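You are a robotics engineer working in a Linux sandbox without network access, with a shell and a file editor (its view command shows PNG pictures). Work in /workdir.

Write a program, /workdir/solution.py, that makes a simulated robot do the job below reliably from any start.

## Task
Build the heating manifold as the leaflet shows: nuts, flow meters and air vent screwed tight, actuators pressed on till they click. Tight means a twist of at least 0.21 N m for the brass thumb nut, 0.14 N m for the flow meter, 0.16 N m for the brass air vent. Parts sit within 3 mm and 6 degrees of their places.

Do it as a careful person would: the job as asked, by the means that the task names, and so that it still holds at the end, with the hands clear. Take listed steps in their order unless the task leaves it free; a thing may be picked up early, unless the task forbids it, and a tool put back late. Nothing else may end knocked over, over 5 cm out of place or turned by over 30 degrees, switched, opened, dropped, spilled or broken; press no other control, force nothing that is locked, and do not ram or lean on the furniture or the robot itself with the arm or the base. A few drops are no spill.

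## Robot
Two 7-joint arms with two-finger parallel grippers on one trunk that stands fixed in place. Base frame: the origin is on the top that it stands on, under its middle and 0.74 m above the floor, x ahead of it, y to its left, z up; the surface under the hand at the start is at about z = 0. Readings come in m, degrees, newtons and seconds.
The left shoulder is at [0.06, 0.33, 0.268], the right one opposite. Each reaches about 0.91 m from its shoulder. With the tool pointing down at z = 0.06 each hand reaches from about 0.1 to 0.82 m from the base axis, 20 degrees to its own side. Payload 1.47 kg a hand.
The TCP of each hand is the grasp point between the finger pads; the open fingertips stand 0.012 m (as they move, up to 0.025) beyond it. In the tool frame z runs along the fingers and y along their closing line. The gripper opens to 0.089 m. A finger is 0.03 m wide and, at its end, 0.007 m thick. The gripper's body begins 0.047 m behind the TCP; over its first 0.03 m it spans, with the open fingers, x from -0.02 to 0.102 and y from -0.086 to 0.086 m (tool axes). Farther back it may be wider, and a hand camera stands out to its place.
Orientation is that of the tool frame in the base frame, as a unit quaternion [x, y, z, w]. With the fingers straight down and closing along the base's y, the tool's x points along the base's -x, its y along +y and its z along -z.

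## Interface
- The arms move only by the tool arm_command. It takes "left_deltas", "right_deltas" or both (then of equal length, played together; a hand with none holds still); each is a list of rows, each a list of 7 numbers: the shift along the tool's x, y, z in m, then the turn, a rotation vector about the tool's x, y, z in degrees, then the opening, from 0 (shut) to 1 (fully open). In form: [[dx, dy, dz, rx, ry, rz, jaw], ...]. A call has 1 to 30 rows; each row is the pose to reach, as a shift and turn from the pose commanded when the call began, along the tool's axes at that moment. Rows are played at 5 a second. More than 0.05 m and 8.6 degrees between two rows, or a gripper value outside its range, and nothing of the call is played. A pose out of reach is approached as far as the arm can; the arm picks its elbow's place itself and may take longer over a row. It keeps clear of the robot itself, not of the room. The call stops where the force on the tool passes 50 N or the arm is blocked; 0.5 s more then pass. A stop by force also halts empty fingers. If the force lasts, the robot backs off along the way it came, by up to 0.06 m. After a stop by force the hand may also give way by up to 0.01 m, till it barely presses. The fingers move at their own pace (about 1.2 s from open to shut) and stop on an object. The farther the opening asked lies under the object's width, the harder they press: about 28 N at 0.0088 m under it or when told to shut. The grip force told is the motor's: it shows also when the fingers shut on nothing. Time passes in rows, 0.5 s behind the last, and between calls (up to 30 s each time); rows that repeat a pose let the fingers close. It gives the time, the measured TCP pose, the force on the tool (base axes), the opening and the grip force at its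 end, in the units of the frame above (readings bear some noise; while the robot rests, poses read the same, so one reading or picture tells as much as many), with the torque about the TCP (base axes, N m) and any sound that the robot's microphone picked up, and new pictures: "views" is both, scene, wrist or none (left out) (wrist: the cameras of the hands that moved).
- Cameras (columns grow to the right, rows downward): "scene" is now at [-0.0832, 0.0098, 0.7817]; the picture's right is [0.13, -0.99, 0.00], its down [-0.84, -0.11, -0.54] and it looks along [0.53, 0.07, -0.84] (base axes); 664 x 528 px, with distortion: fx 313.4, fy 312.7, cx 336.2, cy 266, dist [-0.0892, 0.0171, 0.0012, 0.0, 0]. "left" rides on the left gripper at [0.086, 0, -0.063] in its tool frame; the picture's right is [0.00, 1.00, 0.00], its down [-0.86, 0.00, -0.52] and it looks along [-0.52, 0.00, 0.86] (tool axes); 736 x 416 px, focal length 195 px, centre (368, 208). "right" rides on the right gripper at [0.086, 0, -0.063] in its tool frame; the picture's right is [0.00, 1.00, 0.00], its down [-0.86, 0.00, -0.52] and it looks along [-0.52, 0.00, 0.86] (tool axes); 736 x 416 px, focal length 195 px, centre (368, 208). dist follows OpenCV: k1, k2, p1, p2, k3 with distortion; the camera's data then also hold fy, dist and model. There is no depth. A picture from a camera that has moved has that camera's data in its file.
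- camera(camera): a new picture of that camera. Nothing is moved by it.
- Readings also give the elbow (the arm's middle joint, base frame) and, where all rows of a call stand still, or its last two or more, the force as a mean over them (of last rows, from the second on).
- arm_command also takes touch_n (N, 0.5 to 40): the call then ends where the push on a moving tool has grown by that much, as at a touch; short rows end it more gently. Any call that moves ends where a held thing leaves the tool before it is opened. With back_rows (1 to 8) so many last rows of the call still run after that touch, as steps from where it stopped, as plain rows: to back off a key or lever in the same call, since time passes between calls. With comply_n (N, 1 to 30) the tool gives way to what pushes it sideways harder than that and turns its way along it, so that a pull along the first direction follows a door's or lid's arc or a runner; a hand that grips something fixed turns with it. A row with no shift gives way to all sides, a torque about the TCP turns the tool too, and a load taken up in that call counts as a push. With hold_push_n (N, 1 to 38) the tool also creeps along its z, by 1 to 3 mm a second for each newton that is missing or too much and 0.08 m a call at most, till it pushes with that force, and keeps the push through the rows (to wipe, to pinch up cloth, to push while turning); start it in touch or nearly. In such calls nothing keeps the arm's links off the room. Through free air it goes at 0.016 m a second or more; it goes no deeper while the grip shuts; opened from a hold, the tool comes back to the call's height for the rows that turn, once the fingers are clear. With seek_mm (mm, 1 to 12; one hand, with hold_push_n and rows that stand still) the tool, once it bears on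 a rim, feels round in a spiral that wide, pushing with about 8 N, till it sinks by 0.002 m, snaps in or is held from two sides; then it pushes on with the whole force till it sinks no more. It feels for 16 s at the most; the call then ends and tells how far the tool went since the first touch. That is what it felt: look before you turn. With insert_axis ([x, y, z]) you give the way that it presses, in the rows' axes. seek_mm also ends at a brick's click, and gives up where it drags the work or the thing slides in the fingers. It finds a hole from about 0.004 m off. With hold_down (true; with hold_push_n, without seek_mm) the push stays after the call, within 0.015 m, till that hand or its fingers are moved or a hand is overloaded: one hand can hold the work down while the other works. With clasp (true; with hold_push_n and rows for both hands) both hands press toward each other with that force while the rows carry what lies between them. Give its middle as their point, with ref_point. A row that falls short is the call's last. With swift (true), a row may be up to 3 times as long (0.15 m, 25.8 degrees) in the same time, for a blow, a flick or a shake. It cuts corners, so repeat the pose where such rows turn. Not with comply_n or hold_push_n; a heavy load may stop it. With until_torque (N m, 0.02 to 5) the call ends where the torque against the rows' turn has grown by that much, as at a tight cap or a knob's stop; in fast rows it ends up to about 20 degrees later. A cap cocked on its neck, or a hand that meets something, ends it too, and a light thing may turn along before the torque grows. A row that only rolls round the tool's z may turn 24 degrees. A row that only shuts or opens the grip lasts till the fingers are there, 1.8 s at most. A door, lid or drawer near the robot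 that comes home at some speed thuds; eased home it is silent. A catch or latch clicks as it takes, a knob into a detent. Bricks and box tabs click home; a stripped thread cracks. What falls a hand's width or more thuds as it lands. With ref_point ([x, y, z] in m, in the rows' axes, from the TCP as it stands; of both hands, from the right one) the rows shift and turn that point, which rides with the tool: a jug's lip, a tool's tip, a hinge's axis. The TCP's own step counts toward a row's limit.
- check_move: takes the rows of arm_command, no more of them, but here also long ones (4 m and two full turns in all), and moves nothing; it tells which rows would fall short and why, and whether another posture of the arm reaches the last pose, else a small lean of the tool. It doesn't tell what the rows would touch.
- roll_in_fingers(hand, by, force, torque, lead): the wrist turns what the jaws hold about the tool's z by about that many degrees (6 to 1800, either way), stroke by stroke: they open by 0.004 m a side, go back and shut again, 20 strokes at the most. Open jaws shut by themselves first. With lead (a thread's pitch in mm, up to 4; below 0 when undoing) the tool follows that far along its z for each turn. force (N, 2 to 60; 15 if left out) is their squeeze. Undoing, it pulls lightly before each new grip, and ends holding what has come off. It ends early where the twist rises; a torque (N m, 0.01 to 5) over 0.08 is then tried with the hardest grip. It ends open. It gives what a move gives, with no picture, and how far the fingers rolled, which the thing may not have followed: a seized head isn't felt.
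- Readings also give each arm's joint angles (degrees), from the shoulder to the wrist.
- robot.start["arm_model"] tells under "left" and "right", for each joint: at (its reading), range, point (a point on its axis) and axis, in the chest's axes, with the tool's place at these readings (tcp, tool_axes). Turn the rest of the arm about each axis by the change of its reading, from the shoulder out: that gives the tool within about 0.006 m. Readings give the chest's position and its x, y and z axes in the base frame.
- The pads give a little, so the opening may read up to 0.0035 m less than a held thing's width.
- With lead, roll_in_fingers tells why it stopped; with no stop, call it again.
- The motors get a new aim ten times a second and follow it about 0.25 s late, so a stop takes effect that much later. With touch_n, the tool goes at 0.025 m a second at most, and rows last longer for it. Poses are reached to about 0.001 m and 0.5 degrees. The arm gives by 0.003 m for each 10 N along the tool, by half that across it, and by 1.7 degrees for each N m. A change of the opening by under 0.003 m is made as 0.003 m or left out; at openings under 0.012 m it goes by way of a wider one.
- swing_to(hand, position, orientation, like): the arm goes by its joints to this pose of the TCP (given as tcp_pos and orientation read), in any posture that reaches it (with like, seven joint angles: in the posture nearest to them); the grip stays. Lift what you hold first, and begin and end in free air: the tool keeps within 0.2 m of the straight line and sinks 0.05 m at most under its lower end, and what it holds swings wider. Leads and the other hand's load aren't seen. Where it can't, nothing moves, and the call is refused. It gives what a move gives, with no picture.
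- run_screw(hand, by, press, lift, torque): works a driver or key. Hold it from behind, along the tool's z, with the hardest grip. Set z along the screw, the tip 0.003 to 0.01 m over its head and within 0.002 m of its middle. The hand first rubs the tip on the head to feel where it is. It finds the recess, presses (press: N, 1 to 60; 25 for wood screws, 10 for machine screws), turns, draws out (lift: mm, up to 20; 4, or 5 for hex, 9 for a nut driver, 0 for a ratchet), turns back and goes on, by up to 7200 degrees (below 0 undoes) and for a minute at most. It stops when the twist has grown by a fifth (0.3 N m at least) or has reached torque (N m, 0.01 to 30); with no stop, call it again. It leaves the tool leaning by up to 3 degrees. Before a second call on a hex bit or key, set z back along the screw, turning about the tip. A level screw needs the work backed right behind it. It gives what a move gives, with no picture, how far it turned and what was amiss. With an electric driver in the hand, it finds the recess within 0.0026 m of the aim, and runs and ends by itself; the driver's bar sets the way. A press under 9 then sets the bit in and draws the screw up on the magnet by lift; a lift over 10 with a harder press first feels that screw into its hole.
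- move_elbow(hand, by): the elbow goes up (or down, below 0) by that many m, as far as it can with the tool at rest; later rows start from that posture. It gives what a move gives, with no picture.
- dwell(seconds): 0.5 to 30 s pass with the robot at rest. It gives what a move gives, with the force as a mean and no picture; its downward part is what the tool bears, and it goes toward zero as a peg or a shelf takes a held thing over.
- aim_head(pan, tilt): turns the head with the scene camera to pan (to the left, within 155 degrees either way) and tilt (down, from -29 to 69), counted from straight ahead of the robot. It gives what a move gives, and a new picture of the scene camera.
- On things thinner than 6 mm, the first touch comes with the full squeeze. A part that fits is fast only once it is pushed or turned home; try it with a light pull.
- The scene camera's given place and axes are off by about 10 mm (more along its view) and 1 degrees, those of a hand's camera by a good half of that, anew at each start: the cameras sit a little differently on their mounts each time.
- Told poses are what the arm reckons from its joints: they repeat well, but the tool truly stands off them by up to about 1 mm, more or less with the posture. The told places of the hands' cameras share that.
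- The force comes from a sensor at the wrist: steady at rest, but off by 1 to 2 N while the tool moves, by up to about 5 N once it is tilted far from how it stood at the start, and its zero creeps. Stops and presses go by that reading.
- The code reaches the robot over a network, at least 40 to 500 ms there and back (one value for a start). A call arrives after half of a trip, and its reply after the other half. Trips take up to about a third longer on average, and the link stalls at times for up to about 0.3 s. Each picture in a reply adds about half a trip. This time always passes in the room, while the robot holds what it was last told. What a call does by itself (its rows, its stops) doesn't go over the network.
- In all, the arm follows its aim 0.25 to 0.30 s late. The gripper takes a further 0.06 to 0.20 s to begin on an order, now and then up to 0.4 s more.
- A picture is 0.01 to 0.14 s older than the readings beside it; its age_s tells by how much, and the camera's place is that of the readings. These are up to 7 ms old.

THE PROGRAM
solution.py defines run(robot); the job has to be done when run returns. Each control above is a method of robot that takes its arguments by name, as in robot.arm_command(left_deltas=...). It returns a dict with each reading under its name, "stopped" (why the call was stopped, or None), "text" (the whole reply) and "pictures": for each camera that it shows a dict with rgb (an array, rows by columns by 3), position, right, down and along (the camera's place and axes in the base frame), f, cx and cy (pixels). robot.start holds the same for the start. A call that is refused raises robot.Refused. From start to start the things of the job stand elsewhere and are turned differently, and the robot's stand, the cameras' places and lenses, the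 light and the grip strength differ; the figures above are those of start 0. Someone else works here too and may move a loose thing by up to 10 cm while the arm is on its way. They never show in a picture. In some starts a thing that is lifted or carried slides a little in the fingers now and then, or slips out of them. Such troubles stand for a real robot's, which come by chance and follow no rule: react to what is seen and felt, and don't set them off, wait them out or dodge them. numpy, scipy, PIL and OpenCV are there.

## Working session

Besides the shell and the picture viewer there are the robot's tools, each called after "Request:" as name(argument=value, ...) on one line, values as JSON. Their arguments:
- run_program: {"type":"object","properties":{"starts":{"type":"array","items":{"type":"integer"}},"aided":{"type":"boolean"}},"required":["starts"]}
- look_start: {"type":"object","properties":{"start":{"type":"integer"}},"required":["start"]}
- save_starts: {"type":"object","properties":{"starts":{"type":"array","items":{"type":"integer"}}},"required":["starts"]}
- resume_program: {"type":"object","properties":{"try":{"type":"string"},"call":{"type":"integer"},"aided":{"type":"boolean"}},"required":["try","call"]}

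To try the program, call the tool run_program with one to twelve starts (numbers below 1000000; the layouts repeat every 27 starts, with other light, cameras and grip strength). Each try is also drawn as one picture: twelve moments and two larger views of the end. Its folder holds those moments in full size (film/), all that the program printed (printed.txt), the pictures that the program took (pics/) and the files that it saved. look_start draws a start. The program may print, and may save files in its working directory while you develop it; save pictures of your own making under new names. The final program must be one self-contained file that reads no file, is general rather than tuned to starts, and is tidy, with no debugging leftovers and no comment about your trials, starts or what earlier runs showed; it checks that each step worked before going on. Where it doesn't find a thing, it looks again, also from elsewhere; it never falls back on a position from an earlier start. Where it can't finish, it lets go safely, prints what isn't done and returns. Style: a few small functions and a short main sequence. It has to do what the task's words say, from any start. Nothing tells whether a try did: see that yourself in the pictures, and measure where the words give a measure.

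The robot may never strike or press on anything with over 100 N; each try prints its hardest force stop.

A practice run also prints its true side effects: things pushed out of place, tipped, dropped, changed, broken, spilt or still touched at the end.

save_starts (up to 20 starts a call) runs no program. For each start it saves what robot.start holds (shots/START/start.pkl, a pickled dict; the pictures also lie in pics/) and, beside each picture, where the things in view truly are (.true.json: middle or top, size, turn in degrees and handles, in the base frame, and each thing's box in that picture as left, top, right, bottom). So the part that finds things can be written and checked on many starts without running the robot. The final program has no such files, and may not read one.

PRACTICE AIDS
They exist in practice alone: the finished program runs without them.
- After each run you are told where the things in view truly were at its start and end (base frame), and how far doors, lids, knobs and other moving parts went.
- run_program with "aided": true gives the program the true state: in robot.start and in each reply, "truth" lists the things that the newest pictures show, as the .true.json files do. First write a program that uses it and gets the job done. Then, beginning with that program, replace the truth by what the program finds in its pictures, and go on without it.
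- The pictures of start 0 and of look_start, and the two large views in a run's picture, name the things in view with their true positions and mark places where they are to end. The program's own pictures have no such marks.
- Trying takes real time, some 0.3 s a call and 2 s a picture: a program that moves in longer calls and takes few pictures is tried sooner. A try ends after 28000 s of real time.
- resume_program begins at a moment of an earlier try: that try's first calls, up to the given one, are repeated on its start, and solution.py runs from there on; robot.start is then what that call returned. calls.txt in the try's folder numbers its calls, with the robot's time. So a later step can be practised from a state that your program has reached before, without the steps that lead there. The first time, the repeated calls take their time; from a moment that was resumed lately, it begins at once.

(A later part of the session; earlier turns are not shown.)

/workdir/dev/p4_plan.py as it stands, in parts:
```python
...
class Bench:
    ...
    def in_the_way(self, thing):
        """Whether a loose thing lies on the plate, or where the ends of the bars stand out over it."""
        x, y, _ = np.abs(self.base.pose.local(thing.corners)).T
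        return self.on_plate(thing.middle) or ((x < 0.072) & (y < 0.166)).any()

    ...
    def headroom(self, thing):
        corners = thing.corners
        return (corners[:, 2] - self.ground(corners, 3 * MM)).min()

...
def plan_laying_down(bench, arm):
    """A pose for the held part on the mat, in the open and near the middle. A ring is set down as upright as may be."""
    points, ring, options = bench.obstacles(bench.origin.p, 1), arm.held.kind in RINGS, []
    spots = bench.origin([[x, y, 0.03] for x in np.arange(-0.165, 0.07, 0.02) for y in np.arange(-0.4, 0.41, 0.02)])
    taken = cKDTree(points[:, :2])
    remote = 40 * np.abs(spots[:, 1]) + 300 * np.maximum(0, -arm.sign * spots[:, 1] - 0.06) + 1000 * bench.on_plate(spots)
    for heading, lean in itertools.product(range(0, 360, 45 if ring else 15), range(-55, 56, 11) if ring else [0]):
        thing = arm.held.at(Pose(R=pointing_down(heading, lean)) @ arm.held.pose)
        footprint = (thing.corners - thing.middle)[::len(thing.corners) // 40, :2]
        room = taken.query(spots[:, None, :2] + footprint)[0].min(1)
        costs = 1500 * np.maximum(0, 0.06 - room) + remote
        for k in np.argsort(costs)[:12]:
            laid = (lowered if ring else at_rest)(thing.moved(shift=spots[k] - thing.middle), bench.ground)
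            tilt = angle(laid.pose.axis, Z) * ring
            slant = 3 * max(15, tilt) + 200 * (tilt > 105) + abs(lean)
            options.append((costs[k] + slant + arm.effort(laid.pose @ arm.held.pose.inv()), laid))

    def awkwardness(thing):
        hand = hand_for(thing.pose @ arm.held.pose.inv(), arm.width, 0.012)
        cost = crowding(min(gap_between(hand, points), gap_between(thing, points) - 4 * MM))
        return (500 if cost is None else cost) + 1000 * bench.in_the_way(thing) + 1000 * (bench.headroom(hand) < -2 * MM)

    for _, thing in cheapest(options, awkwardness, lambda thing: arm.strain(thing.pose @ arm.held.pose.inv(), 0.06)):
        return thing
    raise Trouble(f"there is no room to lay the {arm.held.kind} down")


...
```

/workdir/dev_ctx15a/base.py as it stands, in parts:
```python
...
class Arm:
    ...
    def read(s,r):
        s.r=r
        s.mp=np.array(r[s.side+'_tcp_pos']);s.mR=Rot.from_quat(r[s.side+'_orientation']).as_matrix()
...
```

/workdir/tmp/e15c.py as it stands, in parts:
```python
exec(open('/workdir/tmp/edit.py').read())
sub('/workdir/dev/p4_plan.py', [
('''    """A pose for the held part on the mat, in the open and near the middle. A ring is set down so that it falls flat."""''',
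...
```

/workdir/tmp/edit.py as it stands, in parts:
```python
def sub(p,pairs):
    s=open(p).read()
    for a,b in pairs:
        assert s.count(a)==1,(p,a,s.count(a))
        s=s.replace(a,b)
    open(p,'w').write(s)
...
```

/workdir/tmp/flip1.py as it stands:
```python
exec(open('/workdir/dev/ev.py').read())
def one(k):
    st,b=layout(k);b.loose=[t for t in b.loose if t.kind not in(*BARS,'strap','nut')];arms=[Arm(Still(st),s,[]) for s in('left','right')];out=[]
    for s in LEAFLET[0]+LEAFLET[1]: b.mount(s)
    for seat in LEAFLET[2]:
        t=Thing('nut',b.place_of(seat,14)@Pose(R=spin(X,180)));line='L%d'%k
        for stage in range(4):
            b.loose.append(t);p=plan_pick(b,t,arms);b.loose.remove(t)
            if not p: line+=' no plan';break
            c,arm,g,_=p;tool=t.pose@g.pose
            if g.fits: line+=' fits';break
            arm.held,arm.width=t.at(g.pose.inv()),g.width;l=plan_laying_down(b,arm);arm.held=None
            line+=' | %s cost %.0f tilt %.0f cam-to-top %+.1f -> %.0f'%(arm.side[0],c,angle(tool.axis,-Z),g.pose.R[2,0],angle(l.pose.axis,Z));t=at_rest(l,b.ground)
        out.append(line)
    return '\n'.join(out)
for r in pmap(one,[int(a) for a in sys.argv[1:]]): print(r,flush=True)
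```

```bash
cd /workdir; python3 - <<'EOF'
exec(open('/workdir/tmp/edit.py').read())
sub('/workdir/dev/p4_plan.py', [
('''+ 1000 * bench.in_the_way(thing) + 1000 * (bench.headroom(hand) < -2 * MM)
''','''+ 1000 * bench.in_the_way(thing) + 30 * max(0, -2 - bench.headroom(hand) / MM)
''')])
EOF
export OMP_NUM_THREADS=1 OPENBLAS_NUM_THREADS=1; timeout 120 python3 tmp/flip1.py 0 2 4 8; timeout 400 python3 tmp/dry.py 0 2 5 13 18 24 2>&1 | cut -c1-150
```

```text
L0 | l cost 346 tilt 42 cam-to-top +0.7 -> 105 | l cost 140 tilt 42 cam-to-top +0.7 -> 15 fits
L0 | r cost 347 tilt 42 cam-to-top +0.7 -> 105 | r cost 139 tilt 42 cam-to-top +0.7 -> 15 fits
L2 | l cost 347 tilt 42 cam-to-top +0.7 -> 105 | l cost 141 tilt 42 cam-to-top +0.7 -> 15 fits
L2 | r cost 346 tilt 42 cam-to-top +0.7 -> 105 | r cost 141 tilt 42 cam-to-top +0.7 -> 15 fits
L4 | l cost 348 tilt 42 cam-to-top +0.7 -> 105 | l cost 142 tilt 42 cam-to-top +0.7 -> 15 fits
L4 | r cost 348 tilt 42 cam-to-top +0.7 -> 105 | l cost 200 tilt 33 cam-to-top +0.8 -> 24 fits
L8 | l cost 340 tilt 42 cam-to-top +0.7 -> 83 | l cost 171 tilt 42 cam-to-top -0.7 -> 26 fits
L8 | r cost 341 tilt 42 cam-to-top +0.7 -> 83 | r cost 176 tilt 42 cam-to-top -0.7 -> 26 fits
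L0 cpu 45 sim 1932 calls 607 The manifold is built.
  laid down nut(243,51,17|14)
  laid down collar(242,-69,19|14)
  laid down collar(242,-49,18|9)
L2 cpu 43 sim 1807 calls 564 The manifold is built.
  laid down collar(243,-50,19|13)
L5 cpu 62 sim 1927 calls 599 The manifold is built.
  laid down nut(243,50,17|12)
  laid down collar(243,-50,19|15)
L13 cpu 36 sim 1877 calls 583 The manifold is built.
  laid down nut(243,50,17|8)
  HIT hand meter ['push', 'feel'] right -2.0 [ 204. -269.   39.] meter(193,-239,20|97)
  push meter(193,-239,20|97) [-5.59185188e+00  5.97388583e+01  1.38777878e-14]
L18 cpu 43 sim 1951 calls 620 The manifold is built.
  laid down strap(353,380,17|0)
  laid down nut(193,40,18|16)
  laid down meter(193,-60,20|97)
  laid down collar(193,-60,18|9)
  laid down collar(193,-60,19|16)
L24 cpu 36 sim 1917 calls 601 The manifold is built.
  ELBOW right [  75.  -31.  -65.  120.  -29.   75. -159.]
  JUMP right ['use', 'park'] [  75.  -31.  -65.  120.  -29.   75. -159.] [  17.  -12.  -18.  117.   -3.   74. -173.]
  laid down nut(193,80,18|16)
  laid down collar(193,-100,18|11)
```

```bash
cd /workdir; sed -i 's/200 \* (tilt > 105)/200 * (tilt > 100)/' dev/p4_plan.py; export OMP_NUM_THREADS=1 OPENBLAS_NUM_THREADS=1; timeout 120 python3 tmp/flip1.py 0 4; python3 tmp/clean.py; awk 'length>130{print FILENAME": "FNR": "length}' solution.py; cp solution.py tmp/solution_037.py; cp -r dev dev_ctx15b; diff tmp/solution_033.py solution.py
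```

```text
L0 | l cost 346 tilt 42 cam-to-top +0.7 -> 94 | l cost 146 tilt 42 cam-to-top +0.7 -> 26 fits
L0 | r cost 347 tilt 42 cam-to-top +0.7 -> 94 | r cost 139 tilt 42 cam-to-top +0.7 -> 15 fits
L4 | l cost 348 tilt 42 cam-to-top +0.7 -> 94 | l cost 223 tilt 0 cam-to-top +1.0 -> 57 | l cost 142 tilt 42 cam-to-top +0.7 -> 15 fits
L4 | r cost 348 tilt 42 cam-to-top +0.7 -> 94 | r cost 175 tilt 44 cam-to-top -0.7 -> 26 fits
2155 lines
324c324,325
<     "nut": Shape(Round("brass", 0, 5.5, 7), Round("brass", 5.5, 14, 14), Round("black", 14, 14, 2.5)),
---
>     "nut": Shape(Round("brass", 0, 5.5, 7), Round("brass", 5.5, 14, 14), Round("black", 14, 14, 2.5),
>                  Round("black", 0, 0.6, 2.8)),
838c839
<     """A mounted part as the pictures show it. A bar may lie some way along its slots, or the wrong way round."""
---
>     """A mounted part as the pictures show it. A bar may lie along its slots or the wrong way round, a strap askew."""
841c842
<         shifts = np.arange(-15, 15.1, 0.5)[:, None] * MM * axes[:, 0]
---
>         shifts = np.arange(-20, 20.1, 0.5)[:, None] * MM * axes[:, 0]
843a845,847
>     elif part.kind == "strap":
>         turns = np.array([spin(Z, turn) for turn in np.arange(-30, 30.1, 1.5)])
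>         part = part.moved(turns[likeness(part, pictures, known, turns)[1].argmax()])
1235c1239
<                     cost += 1.2 * max(0, slant - 48) * (kind in RINGS)
---
>                     cost += (1.2 * max(0, slant - 48) + 80 * (flip and slant > 100)) * (kind in RINGS)
1252c1256,1259
<         yield Grasp([x, 0, z], R, width, bite, least, fits, 0.7 * abs(x) + abs(slant) + 120 * (z > 20))
---
>         cost = 0.7 * abs(x) + abs(slant) + 120 * (z > 20)
>         yield Grasp([x, 0, z], R, width, bite, least, fits, cost)
>         if kind == "strap" and abs(slant) > 20:  # the corners of slanted fingers reach deep enough to carry it
>             yield Grasp([x, 0, z], R, width, bite, least - 4, False, cost + 20)
1264a1272,1276
> def lies_over(upper, lower):
>     """Whether one seat on the base is stacked over another."""
>     return upper.support == lower.support == "base" and upper.z > lower.z and lower.y in (0, upper.y)
> 
> 
1292c1304
<         """The loose things that may be taken next for a part of these kinds; what lies in the way comes first."""
---
>         """The loose things that may be taken next for a part of these kinds; what is in the way comes first, top down."""
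1293a1306
>         blocking = [thing for thing in blocking if all(thing.middle[2] > other.middle[2] - 0.01 for other in blocking)]
1303a1317,1320
>         """Notes that the seat is empty and these things are loose. What is stacked over it on the base has to come off too."""
>         stacked = [other for other in self.mounted if lies_over(other, seat)]
>         self.loose += [*loose, *(self.mounted.pop(other).moved() for other in stacked)]
>         self.fast -= {seat, *stacked}
1305,1306c1322,1337
<         self.fast.discard(seat)
<         self.loose += loose
---
> 
>     def clamped(self):
>         return any(seat.kind == "nut" for seat in self.fast)
> 
>     def shiftable_under(self, seat):
>         """The seats right under this one whose parts are not clamped yet."""
>         below = {"nut": LEAFLET[1], "strap": [] if self.clamped() else LEAFLET[0]}.get(seat.kind, [])
>         return [other for other in below if lies_over(seat, other)]
> 
>     def uncover(self, thing):
>         """While no nut is tight, the bar next to a thing that has fallen on the plate can be taken off to get at it."""
>         bars = [seat for seat in LEAFLET[0] if seat in self.mounted]
>         if bars and self.on_plate(thing.middle) and not self.clamped():
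>             seat = min(bars, key=lambda seat: self.mounted[seat].distance(thing.middle))
>             self.unmount(seat, self.mounted[seat].moved())
>             raise Trouble(f"the {seat.kind} has to come off to get at the {thing.kind}")
1391a1423
>     standing = bench.obstacles(thing.middle, 0.35, *bench.loose)
1398c1430,1431
<             options.append((abs(veer) + abs(lean) + 30 * abs(R[:, 0] @ way) + arm.effort(begin), arm, begin, 0.06 * way))
---
>             cost = abs(veer) + abs(lean) + 30 * abs(R[:, 0] @ way) + arm.effort(begin)
>             options += [(cost, arm, begin, 0.06 * way), (cost + 60, arm, begin, 0.035 * way)]
1404c1437,1440
<     room = lambda arm, begin, stroke: crowding(gap_between(hand_for(low(begin, stroke), 0, 0), points))
---
>     def room(arm, begin, stroke):
>         hands = [hand_for(low(begin, stroke).shifted(share * stroke), 0, 0) for share in np.linspace(0, 1, 5)]
>         return crowding(min(gap_between(hands[0], points), *(gap_between(hand, standing) - 2 * MM for hand in hands[1:])))
> 
1428c1464
<     """A pose for the held part on the mat, in the open and near the middle. A ring is set down so that it falls flat."""
---
>     """A pose for the held part on the mat, in the open and near the middle. A ring is set down as upright as may be."""
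1432c1468,1469
<     for heading, lean in itertools.product(range(0, 360, 45 if ring else 15), range(-44, 45, 11) if ring else [0]):
---
>     remote = 40 * np.abs(spots[:, 1]) + 300 * np.maximum(0, -arm.sign * spots[:, 1] - 0.06) + 1000 * bench.on_plate(spots)
>     for heading, lean in itertools.product(range(0, 360, 45 if ring else 15), range(-55, 56, 11) if ring else [0]):
1436c1473
<         costs = 1500 * np.maximum(0, 0.06 - room) + 40 * np.abs(spots[:, 1]) + 1000 * bench.on_plate(spots)
---
>         costs = 1500 * np.maximum(0, 0.06 - room) + remote
1439c1476,1477
<             slant = 3 * max(15, angle(laid.pose.axis, Z)) * ring + abs(lean)
---
>             tilt = angle(laid.pose.axis, Z) * ring
>             slant = 3 * max(15, tilt) + 200 * (tilt > 100) + abs(lean)
1445c1483
<         return (500 if cost is None else cost) + 1000 * bench.in_the_way(thing) + 1000 * (bench.headroom(hand) < -2 * MM)
---
>         return (500 if cost is None else cost) + 1000 * bench.in_the_way(thing) + 30 * max(0, -2 - bench.headroom(hand) / MM)
1688a1727
>                     bench.uncover(thing)
1737c1776,1777
<         arm.move(arm.aim.shifted(Z * 0.02).back(0.04), 0.02)
---
>         clear = arm.aim.shifted(Z * 0.02)
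>         arm.follow(arm.line(clear, 0.015) + arm.line(clear.back(0.04), 0.025, clear))
1796c1836
<         for _ in range(7):
---
>         for _ in range(9):
1883c1923
<     """Puts a part on one of the seats; returns that seat."""
---
>     """Puts a part on one of the seats."""
1891d1930
<     return seat
1905c1944
<     play = np.array([12 if seat.kind in BARS else 3, 3, 3]) * MM
---
>     play = np.array([22 if seat.kind in BARS else 3, 3, 3]) * MM
1980a2020,2031
> def feel_disc(cell, arm, seat):
>     """Closes the fingers that stand round a nut; if its disc is not between them, it is upside down and counts as loose."""
>     opening = arm.opening
>     arm.grip(0.018)
>     width = arm.width
>     arm.grip(opening)
>     if width < 0.023:
>         arm.let_go(0.004)
>         cell.bench.unmount(seat, Thing("nut", cell.bench.place_of(seat, 14) @ Pose(R=spin(X, 180))))
>         raise Trouble("the nut is upside down")
> 
> 
1984a2036,2037
>     if seat.kind == "nut":
>         feel_disc(cell, arm, seat)
2017c2070
<     """Checks the part on its seat and makes it fast."""
---
>     """Checks the part on its seat, and what may have been nudged under it, and makes it fast."""
2019c2072,2073
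<     review(cell, seat)
---
>     for due in [*cell.bench.shiftable_under(seat), seat]:
>         review(cell, due)
2048a2103,2108
> def open_seats(bench, last):
>     """The seats of the earliest step, up to this one, that are still to be done."""
>     steps = ([seat for seat in step if seat not in bench.fast] for step in LEAFLET[:LEAFLET.index(last) + 1])
>     return next(filter(None, steps), [])
> 
> 
2050c2110
<     """Fills the seats of one step of the leaflet, and looks over the parts that merely lie in theirs."""
---
>     """Does one step of the leaflet, and looks over the parts that merely lie in their seats. Both nuts are put on first."""
2053,2055c2113,2119
<         regroup(cell, step, mishaps)
<     while seats := [seat for seat in step if seat not in bench.fast]:
<         secure(cell, next((seat for seat in seats if seat in bench.mounted), None) or place(cell, seats))
---
>         regroup(cell, open_seats(bench, step), mishaps)
>     while seats := open_seats(bench, step):
>         empty = [seat for seat in seats if seat not in bench.mounted]
>         if empty == seats or empty and empty[0].kind == "nut":
>             place(cell, empty)
>         else:
>             secure(cell, next(seat for seat in seats if seat not in empty))
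```

Request:
run_program(starts=[402,403,404,405,406,407,408,409,410,411,412,413])

```text
start 402: the program ran to its end; ended at 2207 s after 715 calls; force stops 0; side effects: none; picture: runs/037_start402/film.png
truly, at the start (base frame, m): red flow bar middle [0.405, 0.42, 0.047], turned 167.0 degrees; blue return bar middle [0.468, 0.273, 0.05], turned -5.0 degrees; clamp strap middle [0.144, 0.077, 0.012], turned 40.0 degrees; clamp strap middle [0.215, -0.19, 0.017], turned 171.0 degrees; red lock collar middle [0.159, -0.014, 0.016], turned 81.0 degrees; red lock collar middle [0.165, -0.298, 0.016], turned -158.0 degrees; red lock collar middle [0.483, -0.354, 0.016], turned 107.0 degrees; red thermometer middle [0.201, -0.395, 0.025], turned -112.0 degrees; blue thermometer middle [0.372, -0.437, 0.016], turned -141.0 degrees; brass thumb nut middle [0.177, 0.207, 0.016], turned 2.0 degrees; brass thumb nut middle [0.151, -0.148, 0.012], turned 100.0 degrees; flow meter middle [0.145, -0.089, 0.011], turned -30.0 degrees; flow meter middle [0.445, -0.21, 0.02], turned -45.0 degrees; flow meter middle [0.387, -0.306, 0.02], turned -103.0 degrees; brass air vent middle [0.236, -0.531, 0.016], turned 77.0 degrees; white actuator middle [0.436, -0.422, 0.03], turned 165.0 degrees
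truly, at the end (base frame, m): red flow bar middle [0.403, 0.0, 0.06], turned -90.0 degrees; blue return bar middle [0.314, 0.0, 0.06], turned -90.0 degrees; clamp strap middle [0.359, -0.088, 0.079], turned 90.0 degrees; clamp strap middle [0.359, 0.089, 0.079], turned 90.0 degrees; red lock collar middle [0.159, -0.014, 0.016], turned 81.0 degrees; red lock collar middle [0.165, -0.298, 0.016], turned -158.0 degrees; red lock collar middle [0.483, -0.354, 0.016], turned 107.0 degrees; red thermometer middle [0.201, -0.395, 0.025], turned -112.0 degrees; blue thermometer middle [0.372, -0.437, 0.016], turned -141.0 degrees; brass thumb nut middle [0.358, 0.088, 0.094], turned -30.0 degrees; brass thumb nut middle [0.358, -0.088, 0.094], turned 121.0 degrees; flow meter middle [0.089, -0.115, 0.011], turned 26.0 degrees; flow meter middle [0.403, 0.0, 0.112], turned -78.0 degrees; flow meter middle [0.403, 0.05, 0.112], turned -55.0 degrees; brass air vent middle [0.236, -0.531, 0.016], turned 77.0 degrees; white actuator middle [0.436, -0.422, 0.03], turned 166.0 degrees
Trying again, as the red bar slipped.
Trying again, as the meter slipped.
Trying again, as the left arm is stuck.
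Trying again, as the left arm is stuck.
Trying again, as the left arm is stuck.
Trying again, as the left arm is stuck.
Trying again, as the left arm is stuck.
Trying again, as the left arm is stuck.
Trying again, as the left arm is stuck.
Trying again, as the left arm is stuck.
Trying again, as the left arm is stuck.
Trying again, as the left arm is stuck.
Trying again, as the left arm is stuck.
Trying again, as the left arm is stuck.
Stopped: the left arm is stuck.
Not done: meter, collar, collar, collar, vent, actuator, actuator, actuator, red thermometer, blue thermometer

start 403: the program ran to its end; ended at 2402 s after 847 calls; force stops 0; side effects: none; picture: runs/037_start403/film.png
truly, at the start (base frame, m): red flow bar middle [0.38, 0.423, 0.047], turned -142.0 degrees; blue return bar middle [0.358, 0.245, 0.051], turned 0.0 degrees; clamp strap middle [0.154, 0.015, 0.012], turned 27.0 degrees; clamp strap middle [0.218, -0.085, 0.017], turned 0.0 degrees; red lock collar middle [0.345, -0.22, 0.016], turned 179.0 degrees; red lock collar middle [0.363, -0.345, 0.016], turned -165.0 degrees; red lock collar middle [0.193, -0.259, 0.016], turned 17.0 degrees; red thermometer middle [0.258, -0.252, 0.025], turned 54.0 degrees; blue thermometer middle [0.486, -0.253, 0.025], turned -59.0 degrees; brass thumb nut middle [0.187, 0.294, 0.016], turned -25.0 degrees; brass thumb nut middle [0.368, -0.428, 0.016], turned 132.0 degrees; flow meter middle [0.164, -0.177, 0.018], turned -175.0 degrees; flow meter middle [0.288, -0.19, 0.02], turned -73.0 degrees; flow meter middle [0.19, -0.414, 0.02], turned -48.0 degrees; brass air vent middle [0.48, -0.337, 0.024], turned 90.0 degrees; white actuator middle [0.19, -0.322, 0.03],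 turned -129.0 degrees
truly, at the end (base frame, m): red flow bar middle [0.403, 0.002, 0.06], turned -90.0 degrees; blue return bar middle [0.314, 0.0, 0.06], turned -90.0 degrees; clamp strap middle [0.36, -0.087, 0.079], turned 91.0 degrees; clamp strap middle [0.359, 0.089, 0.079], turned -89.0 degrees; red lock collar middle [0.403, 0.053, 0.102], turned -145.0 degrees; red lock collar middle [0.404, 0.003, 0.102], turned -161.0 degrees; red lock collar middle [0.404, -0.047, 0.102], turned 24.0 degrees; red thermometer middle [0.404, -0.125, 0.094], turned 58.0 degrees; blue thermometer middle [0.314, -0.127, 0.094], turned -59.0 degrees; brass thumb nut middle [0.358, -0.088, 0.094], turned -57.0 degrees; brass thumb nut middle [0.358, 0.088, 0.094], turned 99.0 degrees; flow meter middle [0.403, 0.002, 0.112], turned -102.0 degrees; flow meter middle [0.403, 0.052, 0.112], turned 103.0 degrees; flow meter middle [0.404, -0.048, 0.112], turned -97.0 degrees; brass air vent middle [0.402, 0.13, 0.109], turned -15.0 degrees; white actuator middle [0.314, -0.05, 0.107], turned -69.0 degrees
Trying again, as the fingers did not close on the vent.
The manifold is built.

start 404: the program ran to its end; ended at 3904 s after 1481 calls; force stops 0; side effects: none; picture: runs/037_start404/film.png
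truly, at the start (base frame, m): red flow bar middle [0.387, 0.398, 0.048], turned 11.0 degrees; blue return bar middle [0.358, 0.245, 0.051], turned 0.0 degrees; clamp strap middle [0.143, 0.031, 0.012], turned 92.0 degrees; clamp strap middle [0.166, -0.146, 0.013], turned -141.0 degrees; red lock collar middle [0.201, -0.24, 0.016], turned -101.0 degrees; red lock collar middle [0.149, -0.245, 0.012], turned -25.0 degrees; red lock collar middle [0.167, -0.439, 0.012], turned -176.0 degrees; red thermometer middle [0.163, -0.36, 0.025], turned 1.0 degrees; blue thermometer middle [0.432, -0.418, 0.025], turned 133.0 degrees; brass thumb nut middle [0.151, 0.144, 0.012], turned 30.0 degrees; brass thumb nut middle [0.398, -0.282, 0.016], turned -6.0 degrees; flow meter middle [0.338, -0.279, 0.02], turned -142.0 degrees; flow meter middle [0.254, -0.302, 0.02], turned -56.0 degrees; flow meter middle [0.264, -0.407, 0.02], turned -77.0 degrees; brass air vent middle [0.369, -0.566, 0.016], turned -89.0 degrees; white actuator middle [0.353, -0.215, 0.035], turned -90.0 degrees
truly, at the end (base frame, m): red flow bar middle [0.404, -0.001, 0.06], turned -90.0 degrees; blue return bar middle [0.314, 0.0, 0.06], turned -90.0 degrees; clamp strap middle [0.36, 0.087, 0.079], turned 89.0 degrees; clamp strap middle [0.36, -0.089, 0.079], turned -91.0 degrees; red lock collar middle [0.404, 0.049, 0.102], turned -98.0 degrees; red lock collar middle [0.405, -0.051, 0.102], turned 34.0 degrees; red lock collar middle [0.404, -0.001, 0.102], turned -160.0 degrees; red thermometer middle [0.163, -0.36, 0.025], turned 1.0 degrees; blue thermometer middle [0.426, -0.407, 0.021], turned 161.0 degrees; brass thumb nut middle [0.358, -0.088, 0.094], turned 4.0 degrees; brass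 thumb nut middle [0.358, 0.088, 0.094], turned -34.0 degrees; flow meter middle [0.404, -0.001, 0.112], turned -94.0 degrees; flow meter middle [0.404, -0.051, 0.112], turned -72.0 degrees; flow meter middle [0.404, 0.049, 0.112], turned -76.0 degrees; brass air vent middle [0.404, 0.127, 0.109], turned 4.0 degrees; white actuator middle [0.362, 0.056, 0.038], turned -92.0 degrees
Trying again, as the strap slipped.
Trying again, as the strap did not slide onto its seat.
Trying again, as the strap did not slide onto its seat.
Trying again, as the strap did not slide onto its seat.
Trying again, as the actuator slipped.
Trying again, as the actuator cannot be got at.
Trying again, as a part is lost.
Trying again, as the actuator cannot be got at.
Trying again, as a part is lost.
Trying again, as the actuator cannot be got at.
Trying again, as no actuator was found that can be taken.
Trying again, as the actuator cannot be got at.
Trying again, as a part is lost.
Trying again, as no actuator was found that can be taken.
Trying again, as a part is lost.
Trying again, as no actuator was found that can be taken.
Trying again, as no actuator was found that can be taken.
Stopped: no actuator was found that can be taken.
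Not done: actuator, red thermometer, blue thermometer

start 405: the program ran to its end; ended at 2554 s after 811 calls; force stops 0; side effects: none; picture: runs/037_start405/film.png
truly, at the start (base frame, m): red flow bar middle [0.485, 0.441, 0.047], turned 11.0 degrees; blue return bar middle [0.286, 0.373, 0.047], turned 90.0 degrees; clamp strap middle [0.199, 0.256, 0.012], turned -159.0 degrees; clamp strap middle [0.245, -0.055, 0.014], turned 65.0 degrees; red lock collar middle [0.194, -0.279, 0.011], turned -122.0 degrees; red lock collar middle [0.417, -0.375, 0.016], turned 8.0 degrees; red lock collar middle [0.534, -0.372, 0.016], turned -156.0 degrees; red thermometer middle [0.358, -0.29, 0.025], turned -60.0 degrees; blue thermometer middle [0.313, -0.394, 0.012], turned 174.0 degrees; brass thumb nut middle [0.195, 0.089, 0.009], turned -163.0 degrees; brass thumb nut middle [0.209, -0.198, 0.016], turned -128.0 degrees; flow meter middle [0.531, -0.31, 0.02], turned -157.0 degrees; flow meter middle [0.365, -0.143, 0.02], turned -143.0 degrees; flow meter middle [0.464, -0.362, 0.02], turned 99.0 degrees; brass air vent middle [0.248, -0.394, 0.02], turned -60.0 degrees; white actuator middle [0.334, -0.208, 0.03], turned 87.0 degrees
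truly, at the end (base frame, m): red flow bar middle [0.453, 0.051, 0.06], turned -90.0 degrees; blue return bar middle [0.363, 0.05, 0.06], turned -90.0 degrees; clamp strap middle [0.409, -0.039, 0.079], turned -90.0 degrees; clamp strap middle [0.409, 0.139, 0.079], turned 91.0 degrees; red lock collar middle [0.453, 0.001, 0.102], turned -170.0 degrees; red lock collar middle [0.454, 0.051, 0.102], turned 1.0 degrees; red lock collar middle [0.453, 0.101, 0.102], turned -118.0 degrees; red thermometer middle [0.454, -0.077, 0.094], turned -52.0 degrees; blue thermometer middle [0.363, -0.078, 0.094], turned 179.0 degrees; brass thumb nut middle [0.408, -0.038, 0.094], turned 160.0 degrees; brass thumb nut middle [0.408, 0.138, 0.094], turned -165.0 degrees; flow meter middle [0.453, 0.101, 0.112], turned -102.0 degrees; flow meter middle [0.453, 0.051, 0.112], turned -95.0 degrees; flow meter middle [0.453, 0.001, 0.112], turned -59.0 degrees; brass air vent middle [0.453, 0.179, 0.109], turned -82.0 degrees; white actuator middle [0.363, 0.1, 0.107], turned -146.0 degrees
The manifold is built.

start 406: the program ran to its end; ended at 2361 s after 849 calls; force stops 0; side effects: none; picture: runs/037_start406/film.png
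truly, at the start (base frame, m): red flow bar middle [0.374, 0.365, 0.048], turned 155.0 degrees; blue return bar middle [0.408, 0.245, 0.051], turned 0.0 degrees; clamp strap middle [0.195, 0.103, 0.012], turned -170.0 degrees; clamp strap middle [0.265, -0.184, 0.014], turned -90.0 degrees; red lock collar middle [0.313, -0.443, 0.011], turned 134.0 degrees; red lock collar middle [0.379, -0.376, 0.016], turned 160.0 degrees; red lock collar middle [0.534, -0.424, 0.016], turned 122.0 degrees; red thermometer middle [0.535, -0.296, 0.025], turned 135.0 degrees; blue thermometer middle [0.303, -0.239, 0.025], turned 89.0 degrees; brass thumb nut middle [0.285, 0.095, 0.016], turned -160.0 degrees; brass thumb nut middle [0.389, -0.215, 0.016], turned 57.0 degrees; flow meter middle [0.52, -0.358, 0.02], turned 4.0 degrees; flow meter middle [0.217, -0.084, 0.018], turned -139.0 degrees; flow meter middle [0.244, -0.5, 0.011], turned 95.0 degrees; brass air vent middle [0.556, -0.366, 0.024], turned -142.0 degrees; white actuator middle [0.19, -0.248, 0.025], turned -153.0 degrees
truly, at the end (base frame, m): red flow bar middle [0.454, 0.001, 0.06], turned -90.0 degrees; blue return bar middle [0.364, 0.0, 0.06], turned -90.0 degrees; clamp strap middle [0.409, -0.089, 0.079], turned -91.0 degrees; clamp strap middle [0.409, 0.089, 0.079], turned -91.0 degrees; red lock collar middle [0.454, -0.05, 0.102], turned 135.0 degrees; red lock collar middle [0.454, 0.051, 0.102], turned -166.0 degrees; red lock collar middle [0.454, 0.001, 0.102], turned 112.0 degrees; red thermometer middle [0.454, -0.128, 0.094], turned 142.0 degrees; blue thermometer middle [0.364, -0.128, 0.094], turned 87.0 degrees; brass thumb nut middle [0.408, -0.088, 0.094], turned 168.0 degrees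; brass thumb nut middle [0.408, 0.088, 0.094], turned 25.0 degrees; flow meter middle [0.453, -0.049, 0.112], turned -135.0 degrees; flow meter middle [0.454, 0.001, 0.112], turned -109.0 degrees; flow meter middle [0.454, 0.051, 0.112], turned -50.0 degrees; brass air vent middle [0.454, 0.129, 0.109], turned 34.0 degrees; white actuator middle [0.364, -0.05, 0.107], turned 108.0 degrees
Trying again, as the fingers did not close on the vent.
Trying again, as the actuator slipped.
The manifold is built.

start 407: the program ran to its end; ended at 2277 s after 809 calls; force stops 0; side effects: none; picture: runs/037_start407/film.png
truly, at the start (base frame, m): red flow bar middle [0.426, 0.287, 0.051], turned -177.0 degrees; blue return bar middle [0.232, 0.181, 0.047], turned -160.0 degrees; clamp strap middle [0.219, 0.046, 0.013], turned 128.0 degrees; clamp strap middle [0.196, -0.147, 0.012], turned 93.0 degrees; red lock collar middle [0.391, -0.409, 0.016], turned 98.0 degrees; red lock collar middle [0.192, -0.309, 0.007], turned 33.0 degrees; red lock collar middle [0.23, -0.478, 0.016], turned 104.0 degrees; red thermometer middle [0.511, -0.474, 0.025], turned 20.0 degrees; blue thermometer middle [0.282, -0.392, 0.025], turned 159.0 degrees; brass thumb nut middle [0.238, -0.064, 0.016], turned -30.0 degrees; brass thumb nut middle [0.271, -0.292, 0.016], turned 83.0 degrees; flow meter middle [0.223, -0.206, 0.02], turned -164.0 degrees; flow meter middle [0.414, -0.513, 0.011], turned 139.0 degrees; flow meter middle [0.447, -0.486, 0.016], turned 4.0 degrees; brass air vent middle [0.536, -0.335, 0.024], turned -131.0 degrees; white actuator middle [0.446, -0.279, 0.03], turned 15.0 degrees
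truly, at the end (base frame, m): red flow bar middle [0.454, -0.051, 0.06], turned -90.0 degrees; blue return bar middle [0.364, -0.051, 0.06], turned -90.0 degrees; clamp strap middle [0.407, 0.038, 0.079], turned 90.0 degrees; clamp strap middle [0.409, -0.139, 0.079], turned 90.0 degrees; red lock collar middle [0.454, -0.001, 0.102], turned 95.0 degrees; red lock collar middle [0.454, -0.101, 0.102], turned 86.0 degrees; red lock collar middle [0.453, -0.051, 0.102], turned 114.0 degrees; red thermometer middle [0.455, -0.179, 0.094], turned 14.0 degrees; blue thermometer middle [0.365, -0.179, 0.094], turned 153.0 degrees; brass thumb nut middle [0.408, 0.038, 0.094], turned -66.0 degrees; brass thumb nut middle [0.408, -0.138, 0.094], turned 40.0 degrees; flow meter middle [0.454, -0.101, 0.112], turned 102.0 degrees; flow meter middle [0.453, -0.001, 0.112], turned 114.0 degrees; flow meter middle [0.454, -0.051, 0.112], turned -80.0 degrees; brass air vent middle [0.453, 0.077, 0.109], turned -69.0 degrees; white actuator middle [0.364, -0.101, 0.107], turned -78.0 degrees
Trying again, as the fingers did not close on the vent.
The manifold is built.

start 408: the program ran to its end; ended at 2538 s after 914 calls; force stops 0; side effects: none; picture: runs/037_start408/film.png
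truly, at the start (base frame, m): red flow bar middle [0.421, 0.463, 0.047], turned -40.0 degrees; blue return bar middle [0.259, 0.222, 0.03], turned 167.0 degrees; clamp strap middle [0.218, 0.133, 0.017], turned 0.0 degrees; clamp strap middle [0.159, 0.089, 0.014], turned 168.0 degrees; red lock collar middle [0.169, -0.339, 0.016], turned 171.0 degrees; red lock collar middle [0.481, -0.264, 0.016], turned 36.0 degrees; red lock collar middle [0.528, -0.206, 0.016], turned 38.0 degrees; red thermometer middle [0.346, -0.176, 0.025], turned -86.0 degrees; blue thermometer middle [0.502, -0.334, 0.025], turned -39.0 degrees; brass thumb nut middle [0.227, -0.302, 0.016], turned 98.0 degrees; flow meter middle [0.226, -0.012, 0.02], turned -140.0 degrees; flow meter middle [0.29, -0.187, 0.02], turned 115.0 degrees; flow meter middle [0.341, -0.296, 0.02], turned 128.0 degrees; brass air vent middle [0.035, -0.094, 0.016], turned 173.0 degrees; white actuator middle [0.413, -0.138, 0.03], turned 123.0 degrees; white actuator middle [0.409, -0.278, 0.03], turned -99.0 degrees
truly, at the end (base frame, m): red flow bar middle [0.404, 0.05, 0.06], turned -90.0 degrees; blue return bar middle [0.314, 0.051, 0.06], turned -90.0 degrees; clamp strap middle [0.36, 0.139, 0.079], turned 90.0 degrees; clamp strap middle [0.358, -0.038, 0.079], turned 90.0 degrees; red lock collar middle [0.404, 0.0, 0.102], turned 135.0 degrees; red lock collar middle [0.404, 0.101, 0.102], turned 76.0 degrees; red lock collar middle [0.405, 0.05, 0.102], turned 45.0 degrees; red thermometer middle [0.404, -0.078, 0.094], turned -84.0 degrees; blue thermometer middle [0.315, -0.077, 0.094], turned -43.0 degrees; brass thumb nut middle [0.358, -0.038, 0.094], turned 51.0 degrees; brass thumb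 nut middle [0.358, 0.138, 0.094], turned 62.0 degrees; flow meter middle [0.404, 0.0, 0.112], turned 101.0 degrees; flow meter middle [0.404, 0.1, 0.112], turned -101.0 degrees; flow meter middle [0.404, 0.05, 0.112], turned -106.0 degrees; brass air vent middle [0.404, 0.178, 0.109], turned -170.0 degrees; white actuator middle [0.314, 0.101, 0.107], turned -30.0 degrees
Trying again, as the fingers did not close on the nut.
Trying again, as the fingers did not close on the meter.
The manifold is built.

start 409: the program ran to its end; ended at 2387 s after 859 calls; force stops 0; side effects: none; picture: runs/037_start409/film.png
truly, at the start (base frame, m): red flow bar middle [0.358, 0.335, 0.051], turned 0.0 degrees; blue return bar middle [0.358, 0.245, 0.051], turned 0.0 degrees; clamp strap middle [0.147, -0.021, 0.012], turned 150.0 degrees; clamp strap middle [0.169, 0.118, 0.012], turned 87.0 degrees; red lock collar middle [0.429, -0.193, 0.016], turned 116.0 degrees; red lock collar middle [0.235, -0.081, 0.016], turned -62.0 degrees; red lock collar middle [0.16, -0.285, 0.016], turned -57.0 degrees; red thermometer middle [0.491, -0.424, 0.025], turned 60.0 degrees; blue thermometer middle [0.151, -0.221, 0.016], turned 77.0 degrees; brass thumb nut middle [0.215, 0.158, 0.016], turned 81.0 degrees; brass thumb nut middle [0.228, -0.135, 0.016], turned 96.0 degrees; flow meter middle [0.356, -0.218, 0.02], turned -24.0 degrees; flow meter middle [0.499, -0.27, 0.02], turned -29.0 degrees; flow meter middle [0.456, -0.308, 0.02], turned -13.0 degrees; brass air vent middle [0.311, -0.289, 0.024], turned -78.0 degrees; white actuator middle [0.527, -0.336, 0.03], turned 83.0 degrees
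truly, at the end (base frame, m): red flow bar middle [0.403, 0.0, 0.06], turned -90.0 degrees; blue return bar middle [0.313, 0.0, 0.06], turned -90.0 degrees; clamp strap middle [0.357, -0.088, 0.079], turned 90.0 degrees; clamp strap middle [0.359, 0.089, 0.079], turned 90.0 degrees; red lock collar middle [0.403, 0.05, 0.102], turned 121.0 degrees; red lock collar middle [0.403, 0.001, 0.102], turned -107.0 degrees; red lock collar middle [0.403, -0.049, 0.102], turned -133.0 degrees; red thermometer middle [0.402, -0.127, 0.094], turned 66.0 degrees; blue thermometer middle [0.314, -0.128, 0.094], turned 76.0 degrees; brass thumb nut middle [0.358, -0.088, 0.094], turned 45.0 degrees; brass thumb nut middle [0.358, 0.088, 0.094], turned 58.0 degrees; flow meter middle [0.403, 0.05, 0.112], turned -109.0 degrees; flow meter middle [0.403, 0.0, 0.112], turned -99.0 degrees; flow meter middle [0.403, -0.05, 0.112], turned 149.0 degrees; brass air vent middle [0.403, 0.128, 0.109], turned -94.0 degrees; white actuator middle [0.313, 0.0, 0.107], turned -12.0 degrees
Trying again, as the meter slipped.
Trying again, as the actuator slipped.
Trying again, as the actuator slipped.
The manifold is built.

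start 410: the program ran to its end; ended at 2327 s after 866 calls; force stops 0; side effects: none; picture: runs/037_start410/film.png
truly, at the start (base frame, m): red flow bar middle [0.385, 0.506, 0.022], turned -162.0 degrees; blue return bar middle [0.408, 0.295, 0.051], turned 0.0 degrees; clamp strap middle [0.247, 0.194, 0.014], turned -54.0 degrees; clamp strap middle [0.273, -0.096, 0.017], turned 169.0 degrees; red lock collar middle [0.42, -0.377, 0.016], turned 92.0 degrees; red lock collar middle [0.201, -0.287, 0.013], turned -157.0 degrees; red lock collar middle [0.398, -0.298, 0.016], turned 151.0 degrees; red thermometer middle [0.503, -0.268, 0.025], turned 163.0 degrees; blue thermometer middle [0.351, -0.394, 0.012], turned 42.0 degrees; brass thumb nut middle [0.201, 0.101, 0.012], turned -100.0 degrees; brass thumb nut middle [0.211, -0.105, 0.016], turned 111.0 degrees; flow meter middle [0.349, -0.281, 0.02], turned -118.0 degrees; flow meter middle [0.218, -0.364, 0.019], turned -94.0 degrees; flow meter middle [0.283, -0.389, 0.016], turned -104.0 degrees; brass air vent middle [0.48, -0.199, 0.025], turned -59.0 degrees; white actuator middle [0.368, -0.168, 0.03], turned 40.0 degrees
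truly, at the end (base frame, m): red flow bar middle [0.453, 0.05, 0.06], turned -90.0 degrees; blue return bar middle [0.364, 0.051, 0.06], turned -90.0 degrees; clamp strap middle [0.408, -0.039, 0.079], turned -91.0 degrees; clamp strap middle [0.409, 0.138, 0.079], turned 87.0 degrees; red lock collar middle [0.453, 0.049, 0.102], turned 93.0 degrees; red lock collar middle [0.453, -0.001, 0.102], turned 135.0 degrees; red lock collar middle [0.453, 0.1, 0.102], turned 118.0 degrees; red thermometer middle [0.453, -0.079, 0.094], turned 161.0 degrees; blue thermometer middle [0.363, -0.078, 0.094], turned 63.0 degrees; brass thumb nut middle [0.408, -0.038, 0.094], turned -102.0 degrees; brass thumb nut middle [0.408, 0.138, 0.094], turned 76.0 degrees; flow meter middle [0.453, 0.0, 0.112], turned -116.0 degrees; flow meter middle [0.453, 0.05, 0.112], turned 124.0 degrees; flow meter middle [0.454, 0.1, 0.112], turned -109.0 degrees; brass air vent middle [0.454, 0.178, 0.109], turned 101.0 degrees; white actuator middle [0.364, 0.101, 0.107], turned -102.0 degrees
The manifold is built.

start 411: the program ran to its end; ended at 2343 s after 805 calls; force stops 0; side effects: none; picture: runs/037_start411/film.png
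truly, at the start (base frame, m): red flow bar middle [0.408, 0.285, 0.051], turned 0.0 degrees; blue return bar middle [0.24, 0.221, 0.047], turned -175.0 degrees; clamp strap middle [0.221, -0.04, 0.012], turned 91.0 degrees; clamp strap middle [0.268, -0.135, 0.017], turned 0.0 degrees; red lock collar middle [0.3, -0.263, 0.016], turned 104.0 degrees; red lock collar middle [0.444, -0.241, 0.016], turned -63.0 degrees; red thermometer middle [0.453, -0.376, 0.027], turned -24.0 degrees; blue thermometer middle [0.336, -0.457, 0.025], turned -177.0 degrees; brass thumb nut middle [0.427, 0.149, 0.016], turned 172.0 degrees; brass thumb nut middle [0.252, -0.285, 0.016], turned 77.0 degrees; flow meter middle [0.245, -0.379, 0.02], turned 96.0 degrees; flow meter middle [0.128, -0.122, 0.011], turned 147.0 degrees; flow meter middle [0.308, -0.35, 0.02], turned -98.0 degrees; brass air vent middle [0.407, -0.309, 0.025], turned -173.0 degrees; white actuator middle [0.55, -0.425, 0.03], turned 138.0 degrees; white actuator middle [0.547, -0.364, 0.03], turned -123.0 degrees
truly, at the end (base frame, m): red flow bar middle [0.453, -0.05, 0.06], turned -90.0 degrees; blue return bar middle [0.364, -0.05, 0.06], turned -90.0 degrees; clamp strap middle [0.409, -0.138, 0.079], turned 90.0 degrees; clamp strap middle [0.409, 0.039, 0.079], turned -90.0 degrees; red lock collar middle [0.453, 0.0, 0.102], turned 64.0 degrees; red lock collar middle [0.453, -0.051, 0.102], turned -60.0 degrees; red lock collar middle [0.452, -0.1, 0.102], turned -142.0 degrees; red thermometer middle [0.453, -0.178, 0.094], turned -155.0 degrees; blue thermometer middle [0.363, -0.178, 0.094], turned 179.0 degrees; brass thumb nut middle [0.408, 0.038, 0.094], turned 145.0 degrees; brass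 thumb nut middle [0.408, -0.138, 0.094], turned 48.0 degrees; flow meter middle [0.453, -0.1, 0.112], turned -96.0 degrees; flow meter middle [0.453, 0.0, 0.112], turned 135.0 degrees; flow meter middle [0.453, -0.05, 0.112], turned -105.0 degrees; brass air vent middle [0.453, 0.078, 0.109], turned -45.0 degrees; white actuator middle [0.364, 0.0, 0.107], turned -116.0 degrees
The manifold is built.

start 412: the program ran to its end; ended at 2199 s after 812 calls; force stops 0; side effects: none; picture: runs/037_start412/film.png
truly, at the start (base frame, m): red flow bar middle [0.433, 0.456, 0.047], turned -14.0 degrees; blue return bar middle [0.408, 0.295, 0.051], turned 0.0 degrees; clamp strap middle [0.245, 0.163, 0.017], turned 25.0 degrees; clamp strap middle [0.268, -0.035, 0.017], turned 0.0 degrees; red lock collar middle [0.462, -0.393, 0.011], turned -73.0 degrees; red lock collar middle [0.379, -0.228, 0.016], turned -40.0 degrees; red lock collar middle [0.208, -0.396, 0.007], turned -155.0 degrees; red thermometer middle [0.571, -0.231, 0.025], turned 139.0 degrees; blue thermometer middle [0.217, -0.088, 0.025], turned -110.0 degrees; brass thumb nut middle [0.221, 0.331, 0.016], turned 143.0 degrees; brass thumb nut middle [0.313, -0.371, 0.016], turned 80.0 degrees; flow meter middle [0.157, -0.064, 0.011], turned -27.0 degrees; flow meter middle [0.217, -0.299, 0.018], turned 113.0 degrees; flow meter middle [0.494, -0.165, 0.02], turned -109.0 degrees; brass air vent middle [0.544, -0.362, 0.025], turned -40.0 degrees; white actuator middle [0.4, -0.142, 0.03], turned 179.0 degrees
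truly, at the end (base frame, m): red flow bar middle [0.453, 0.05, 0.06], turned -90.0 degrees; blue return bar middle [0.364, 0.049, 0.06], turned -90.0 degrees; clamp strap middle [0.409, 0.138, 0.079], turned 90.0 degrees; clamp strap middle [0.409, -0.038, 0.079], turned -90.0 degrees; red lock collar middle [0.453, 0.049, 0.102], turned -84.0 degrees; red lock collar middle [0.454, 0.1, 0.102], turned -13.0 degrees; red lock collar middle [0.453, 0.0, 0.102], turned -121.0 degrees; red thermometer middle [0.453, -0.078, 0.094], turned 133.0 degrees; blue thermometer middle [0.364, -0.079, 0.094], turned -110.0 degrees; brass thumb nut middle [0.408, -0.038, 0.094], turned 109.0 degrees; brass thumb nut middle [0.408, 0.138, 0.094], turned 23.0 degrees; flow meter middle [0.453, 0.05, 0.112], turned -101.0 degrees; flow meter middle [0.453, 0.0, 0.112], turned -72.0 degrees; flow meter middle [0.453, 0.1, 0.112], turned -79.0 degrees; brass air vent middle [0.453, 0.178, 0.109], turned 15.0 degrees; white actuator middle [0.364, -0.001, 0.107], turned 99.0 degrees
Trying again, as the collar slipped.
The manifold is built.

start 413: the program ran to its end; ended at 2417 s after 874 calls; force stops 0; side effects: none; picture: runs/037_start413/film.png
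truly, at the start (base frame, m): red flow bar middle [0.363, 0.425, 0.048], turned -32.0 degrees; blue return bar middle [0.408, 0.295, 0.051], turned 0.0 degrees; clamp strap middle [0.4, 0.248, 0.017], turned -85.0 degrees; clamp strap middle [0.218, 0.076, 0.012], turned -57.0 degrees; red lock collar middle [0.215, -0.261, 0.016], turned -139.0 degrees; red lock collar middle [0.212, -0.199, 0.016], turned 90.0 degrees; red lock collar middle [0.508, -0.37, 0.016], turned 169.0 degrees; red thermometer middle [0.267, -0.173, 0.025], turned -13.0 degrees; blue thermometer middle [0.531, -0.313, 0.025], turned -108.0 degrees; brass thumb nut middle [0.196, 0.268, 0.009], turned 10.0 degrees; brass thumb nut middle [0.436, -0.15, 0.016], turned 108.0 degrees; flow meter middle [0.233, -0.1, 0.02], turned -65.0 degrees; flow meter middle [0.198, -0.38, 0.016], turned -154.0 degrees; flow meter middle [0.396, -0.336, 0.02], turned -29.0 degrees; brass air vent middle [0.321, -0.143, 0.024], turned -73.0 degrees; white actuator middle [0.304, -0.33, 0.03], turned -151.0 degrees
truly, at the end (base frame, m): red flow bar middle [0.452, 0.049, 0.06], turned -90.0 degrees; blue return bar middle [0.363, 0.048, 0.06], turned -90.0 degrees; clamp strap middle [0.409, 0.137, 0.079], turned -90.0 degrees; clamp strap middle [0.409, -0.039, 0.079], turned -90.0 degrees; red lock collar middle [0.452, -0.002, 0.102], turned -152.0 degrees; red lock collar middle [0.453, 0.049, 0.102], turned 59.0 degrees; red lock collar middle [0.452, 0.099, 0.102], turned 155.0 degrees; red thermometer middle [0.452, -0.079, 0.094], turned -16.0 degrees; blue thermometer middle [0.363, -0.079, 0.094], turned -106.0 degrees; brass thumb nut middle [0.408, -0.038, 0.094], turned 65.0 degrees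; brass thumb nut middle [0.408, 0.138, 0.094], turned 77.0 degrees; flow meter middle [0.452, 0.099, 0.112], turned -78.0 degrees; flow meter middle [0.452, -0.001, 0.112], turned -63.0 degrees; flow meter middle [0.452, 0.049, 0.112], turned -100.0 degrees; brass air vent middle [0.452, 0.177, 0.109], turned -95.0 degrees; white actuator middle [0.363, 0.048, 0.107], turned -24.0 degrees
The manifold is built.
```

```bash
cd /workdir; python3 tmp/endsheet.py 037; ls runs/037_start402 | head; ls runs/037_start402/pics | wc -l; awk '{print $4}' runs/037_start402/calls.txt | uniq -c | tail -40 | tr '\n' ';'; tail -5 runs/037_start402/calls.txt; cat tmp/sheet.py
```

```text
calls.txt
film
film.png
pics
printed.txt
solution.py
294
      1 camera;      4 arm_command;      1 move_elbow;      4 arm_command;      2 dwell;      7 arm_command;      2 dwell;      7 arm_command;      2 dwell;      7 arm_command;      2 dwell;      4 arm_command;      1 camera;      3 arm_command;      1 camera;      1 arm_command;      1 camera;      1 arm_command;      1 camera;      1 arm_command;      1 camera;      4 arm_command;      1 camera;      3 arm_command;      1 camera;      1 arm_command;      1 camera;      2 arm_command;      1 camera;      1 arm_command;      1 camera;      1 arm_command;      1 camera;      4 arm_command;      1 move_elbow;      4 arm_command;      2 dwell;      6 arm_command;      2 dwell;      4 arm_command;672 2196.8 s dwell
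673 2198.1 s arm_command
674 2199.7 s arm_command
675 2204.7 s arm_command
676 2206.7 s arm_command
import sys,glob,os,re,cv2,numpy as np
run,a,b=sys.argv[1],int(sys.argv[2]),int(sys.argv[3]);cols=int(sys.argv[4]) if sys.argv[4:] else 5
fs=sorted((int(os.path.basename(f).split('_')[0]),f) for f in glob.glob(f'/workdir/runs/{run}/pics/*.png'))
fs=[(k,f) for k,f in fs if a<=k<=b];w=1900//cols;h=w*416//736
ims=[]
for k,f in fs:
    im=cv2.resize(cv2.imread(f),(w,h),interpolation=cv2.INTER_AREA);cv2.putText(im,os.path.basename(f)[:-4],(4,16),0,0.55,(0,255,255),2);ims.append(im)
while len(ims)%cols: ims.append(np.zeros_like(ims[0]))
cv2.imwrite('/workdir/tmp/a.png',np.vstack([np.hstack(ims[k:k+cols]) for k in range(0,len(ims),cols)]));print(len(fs))
```

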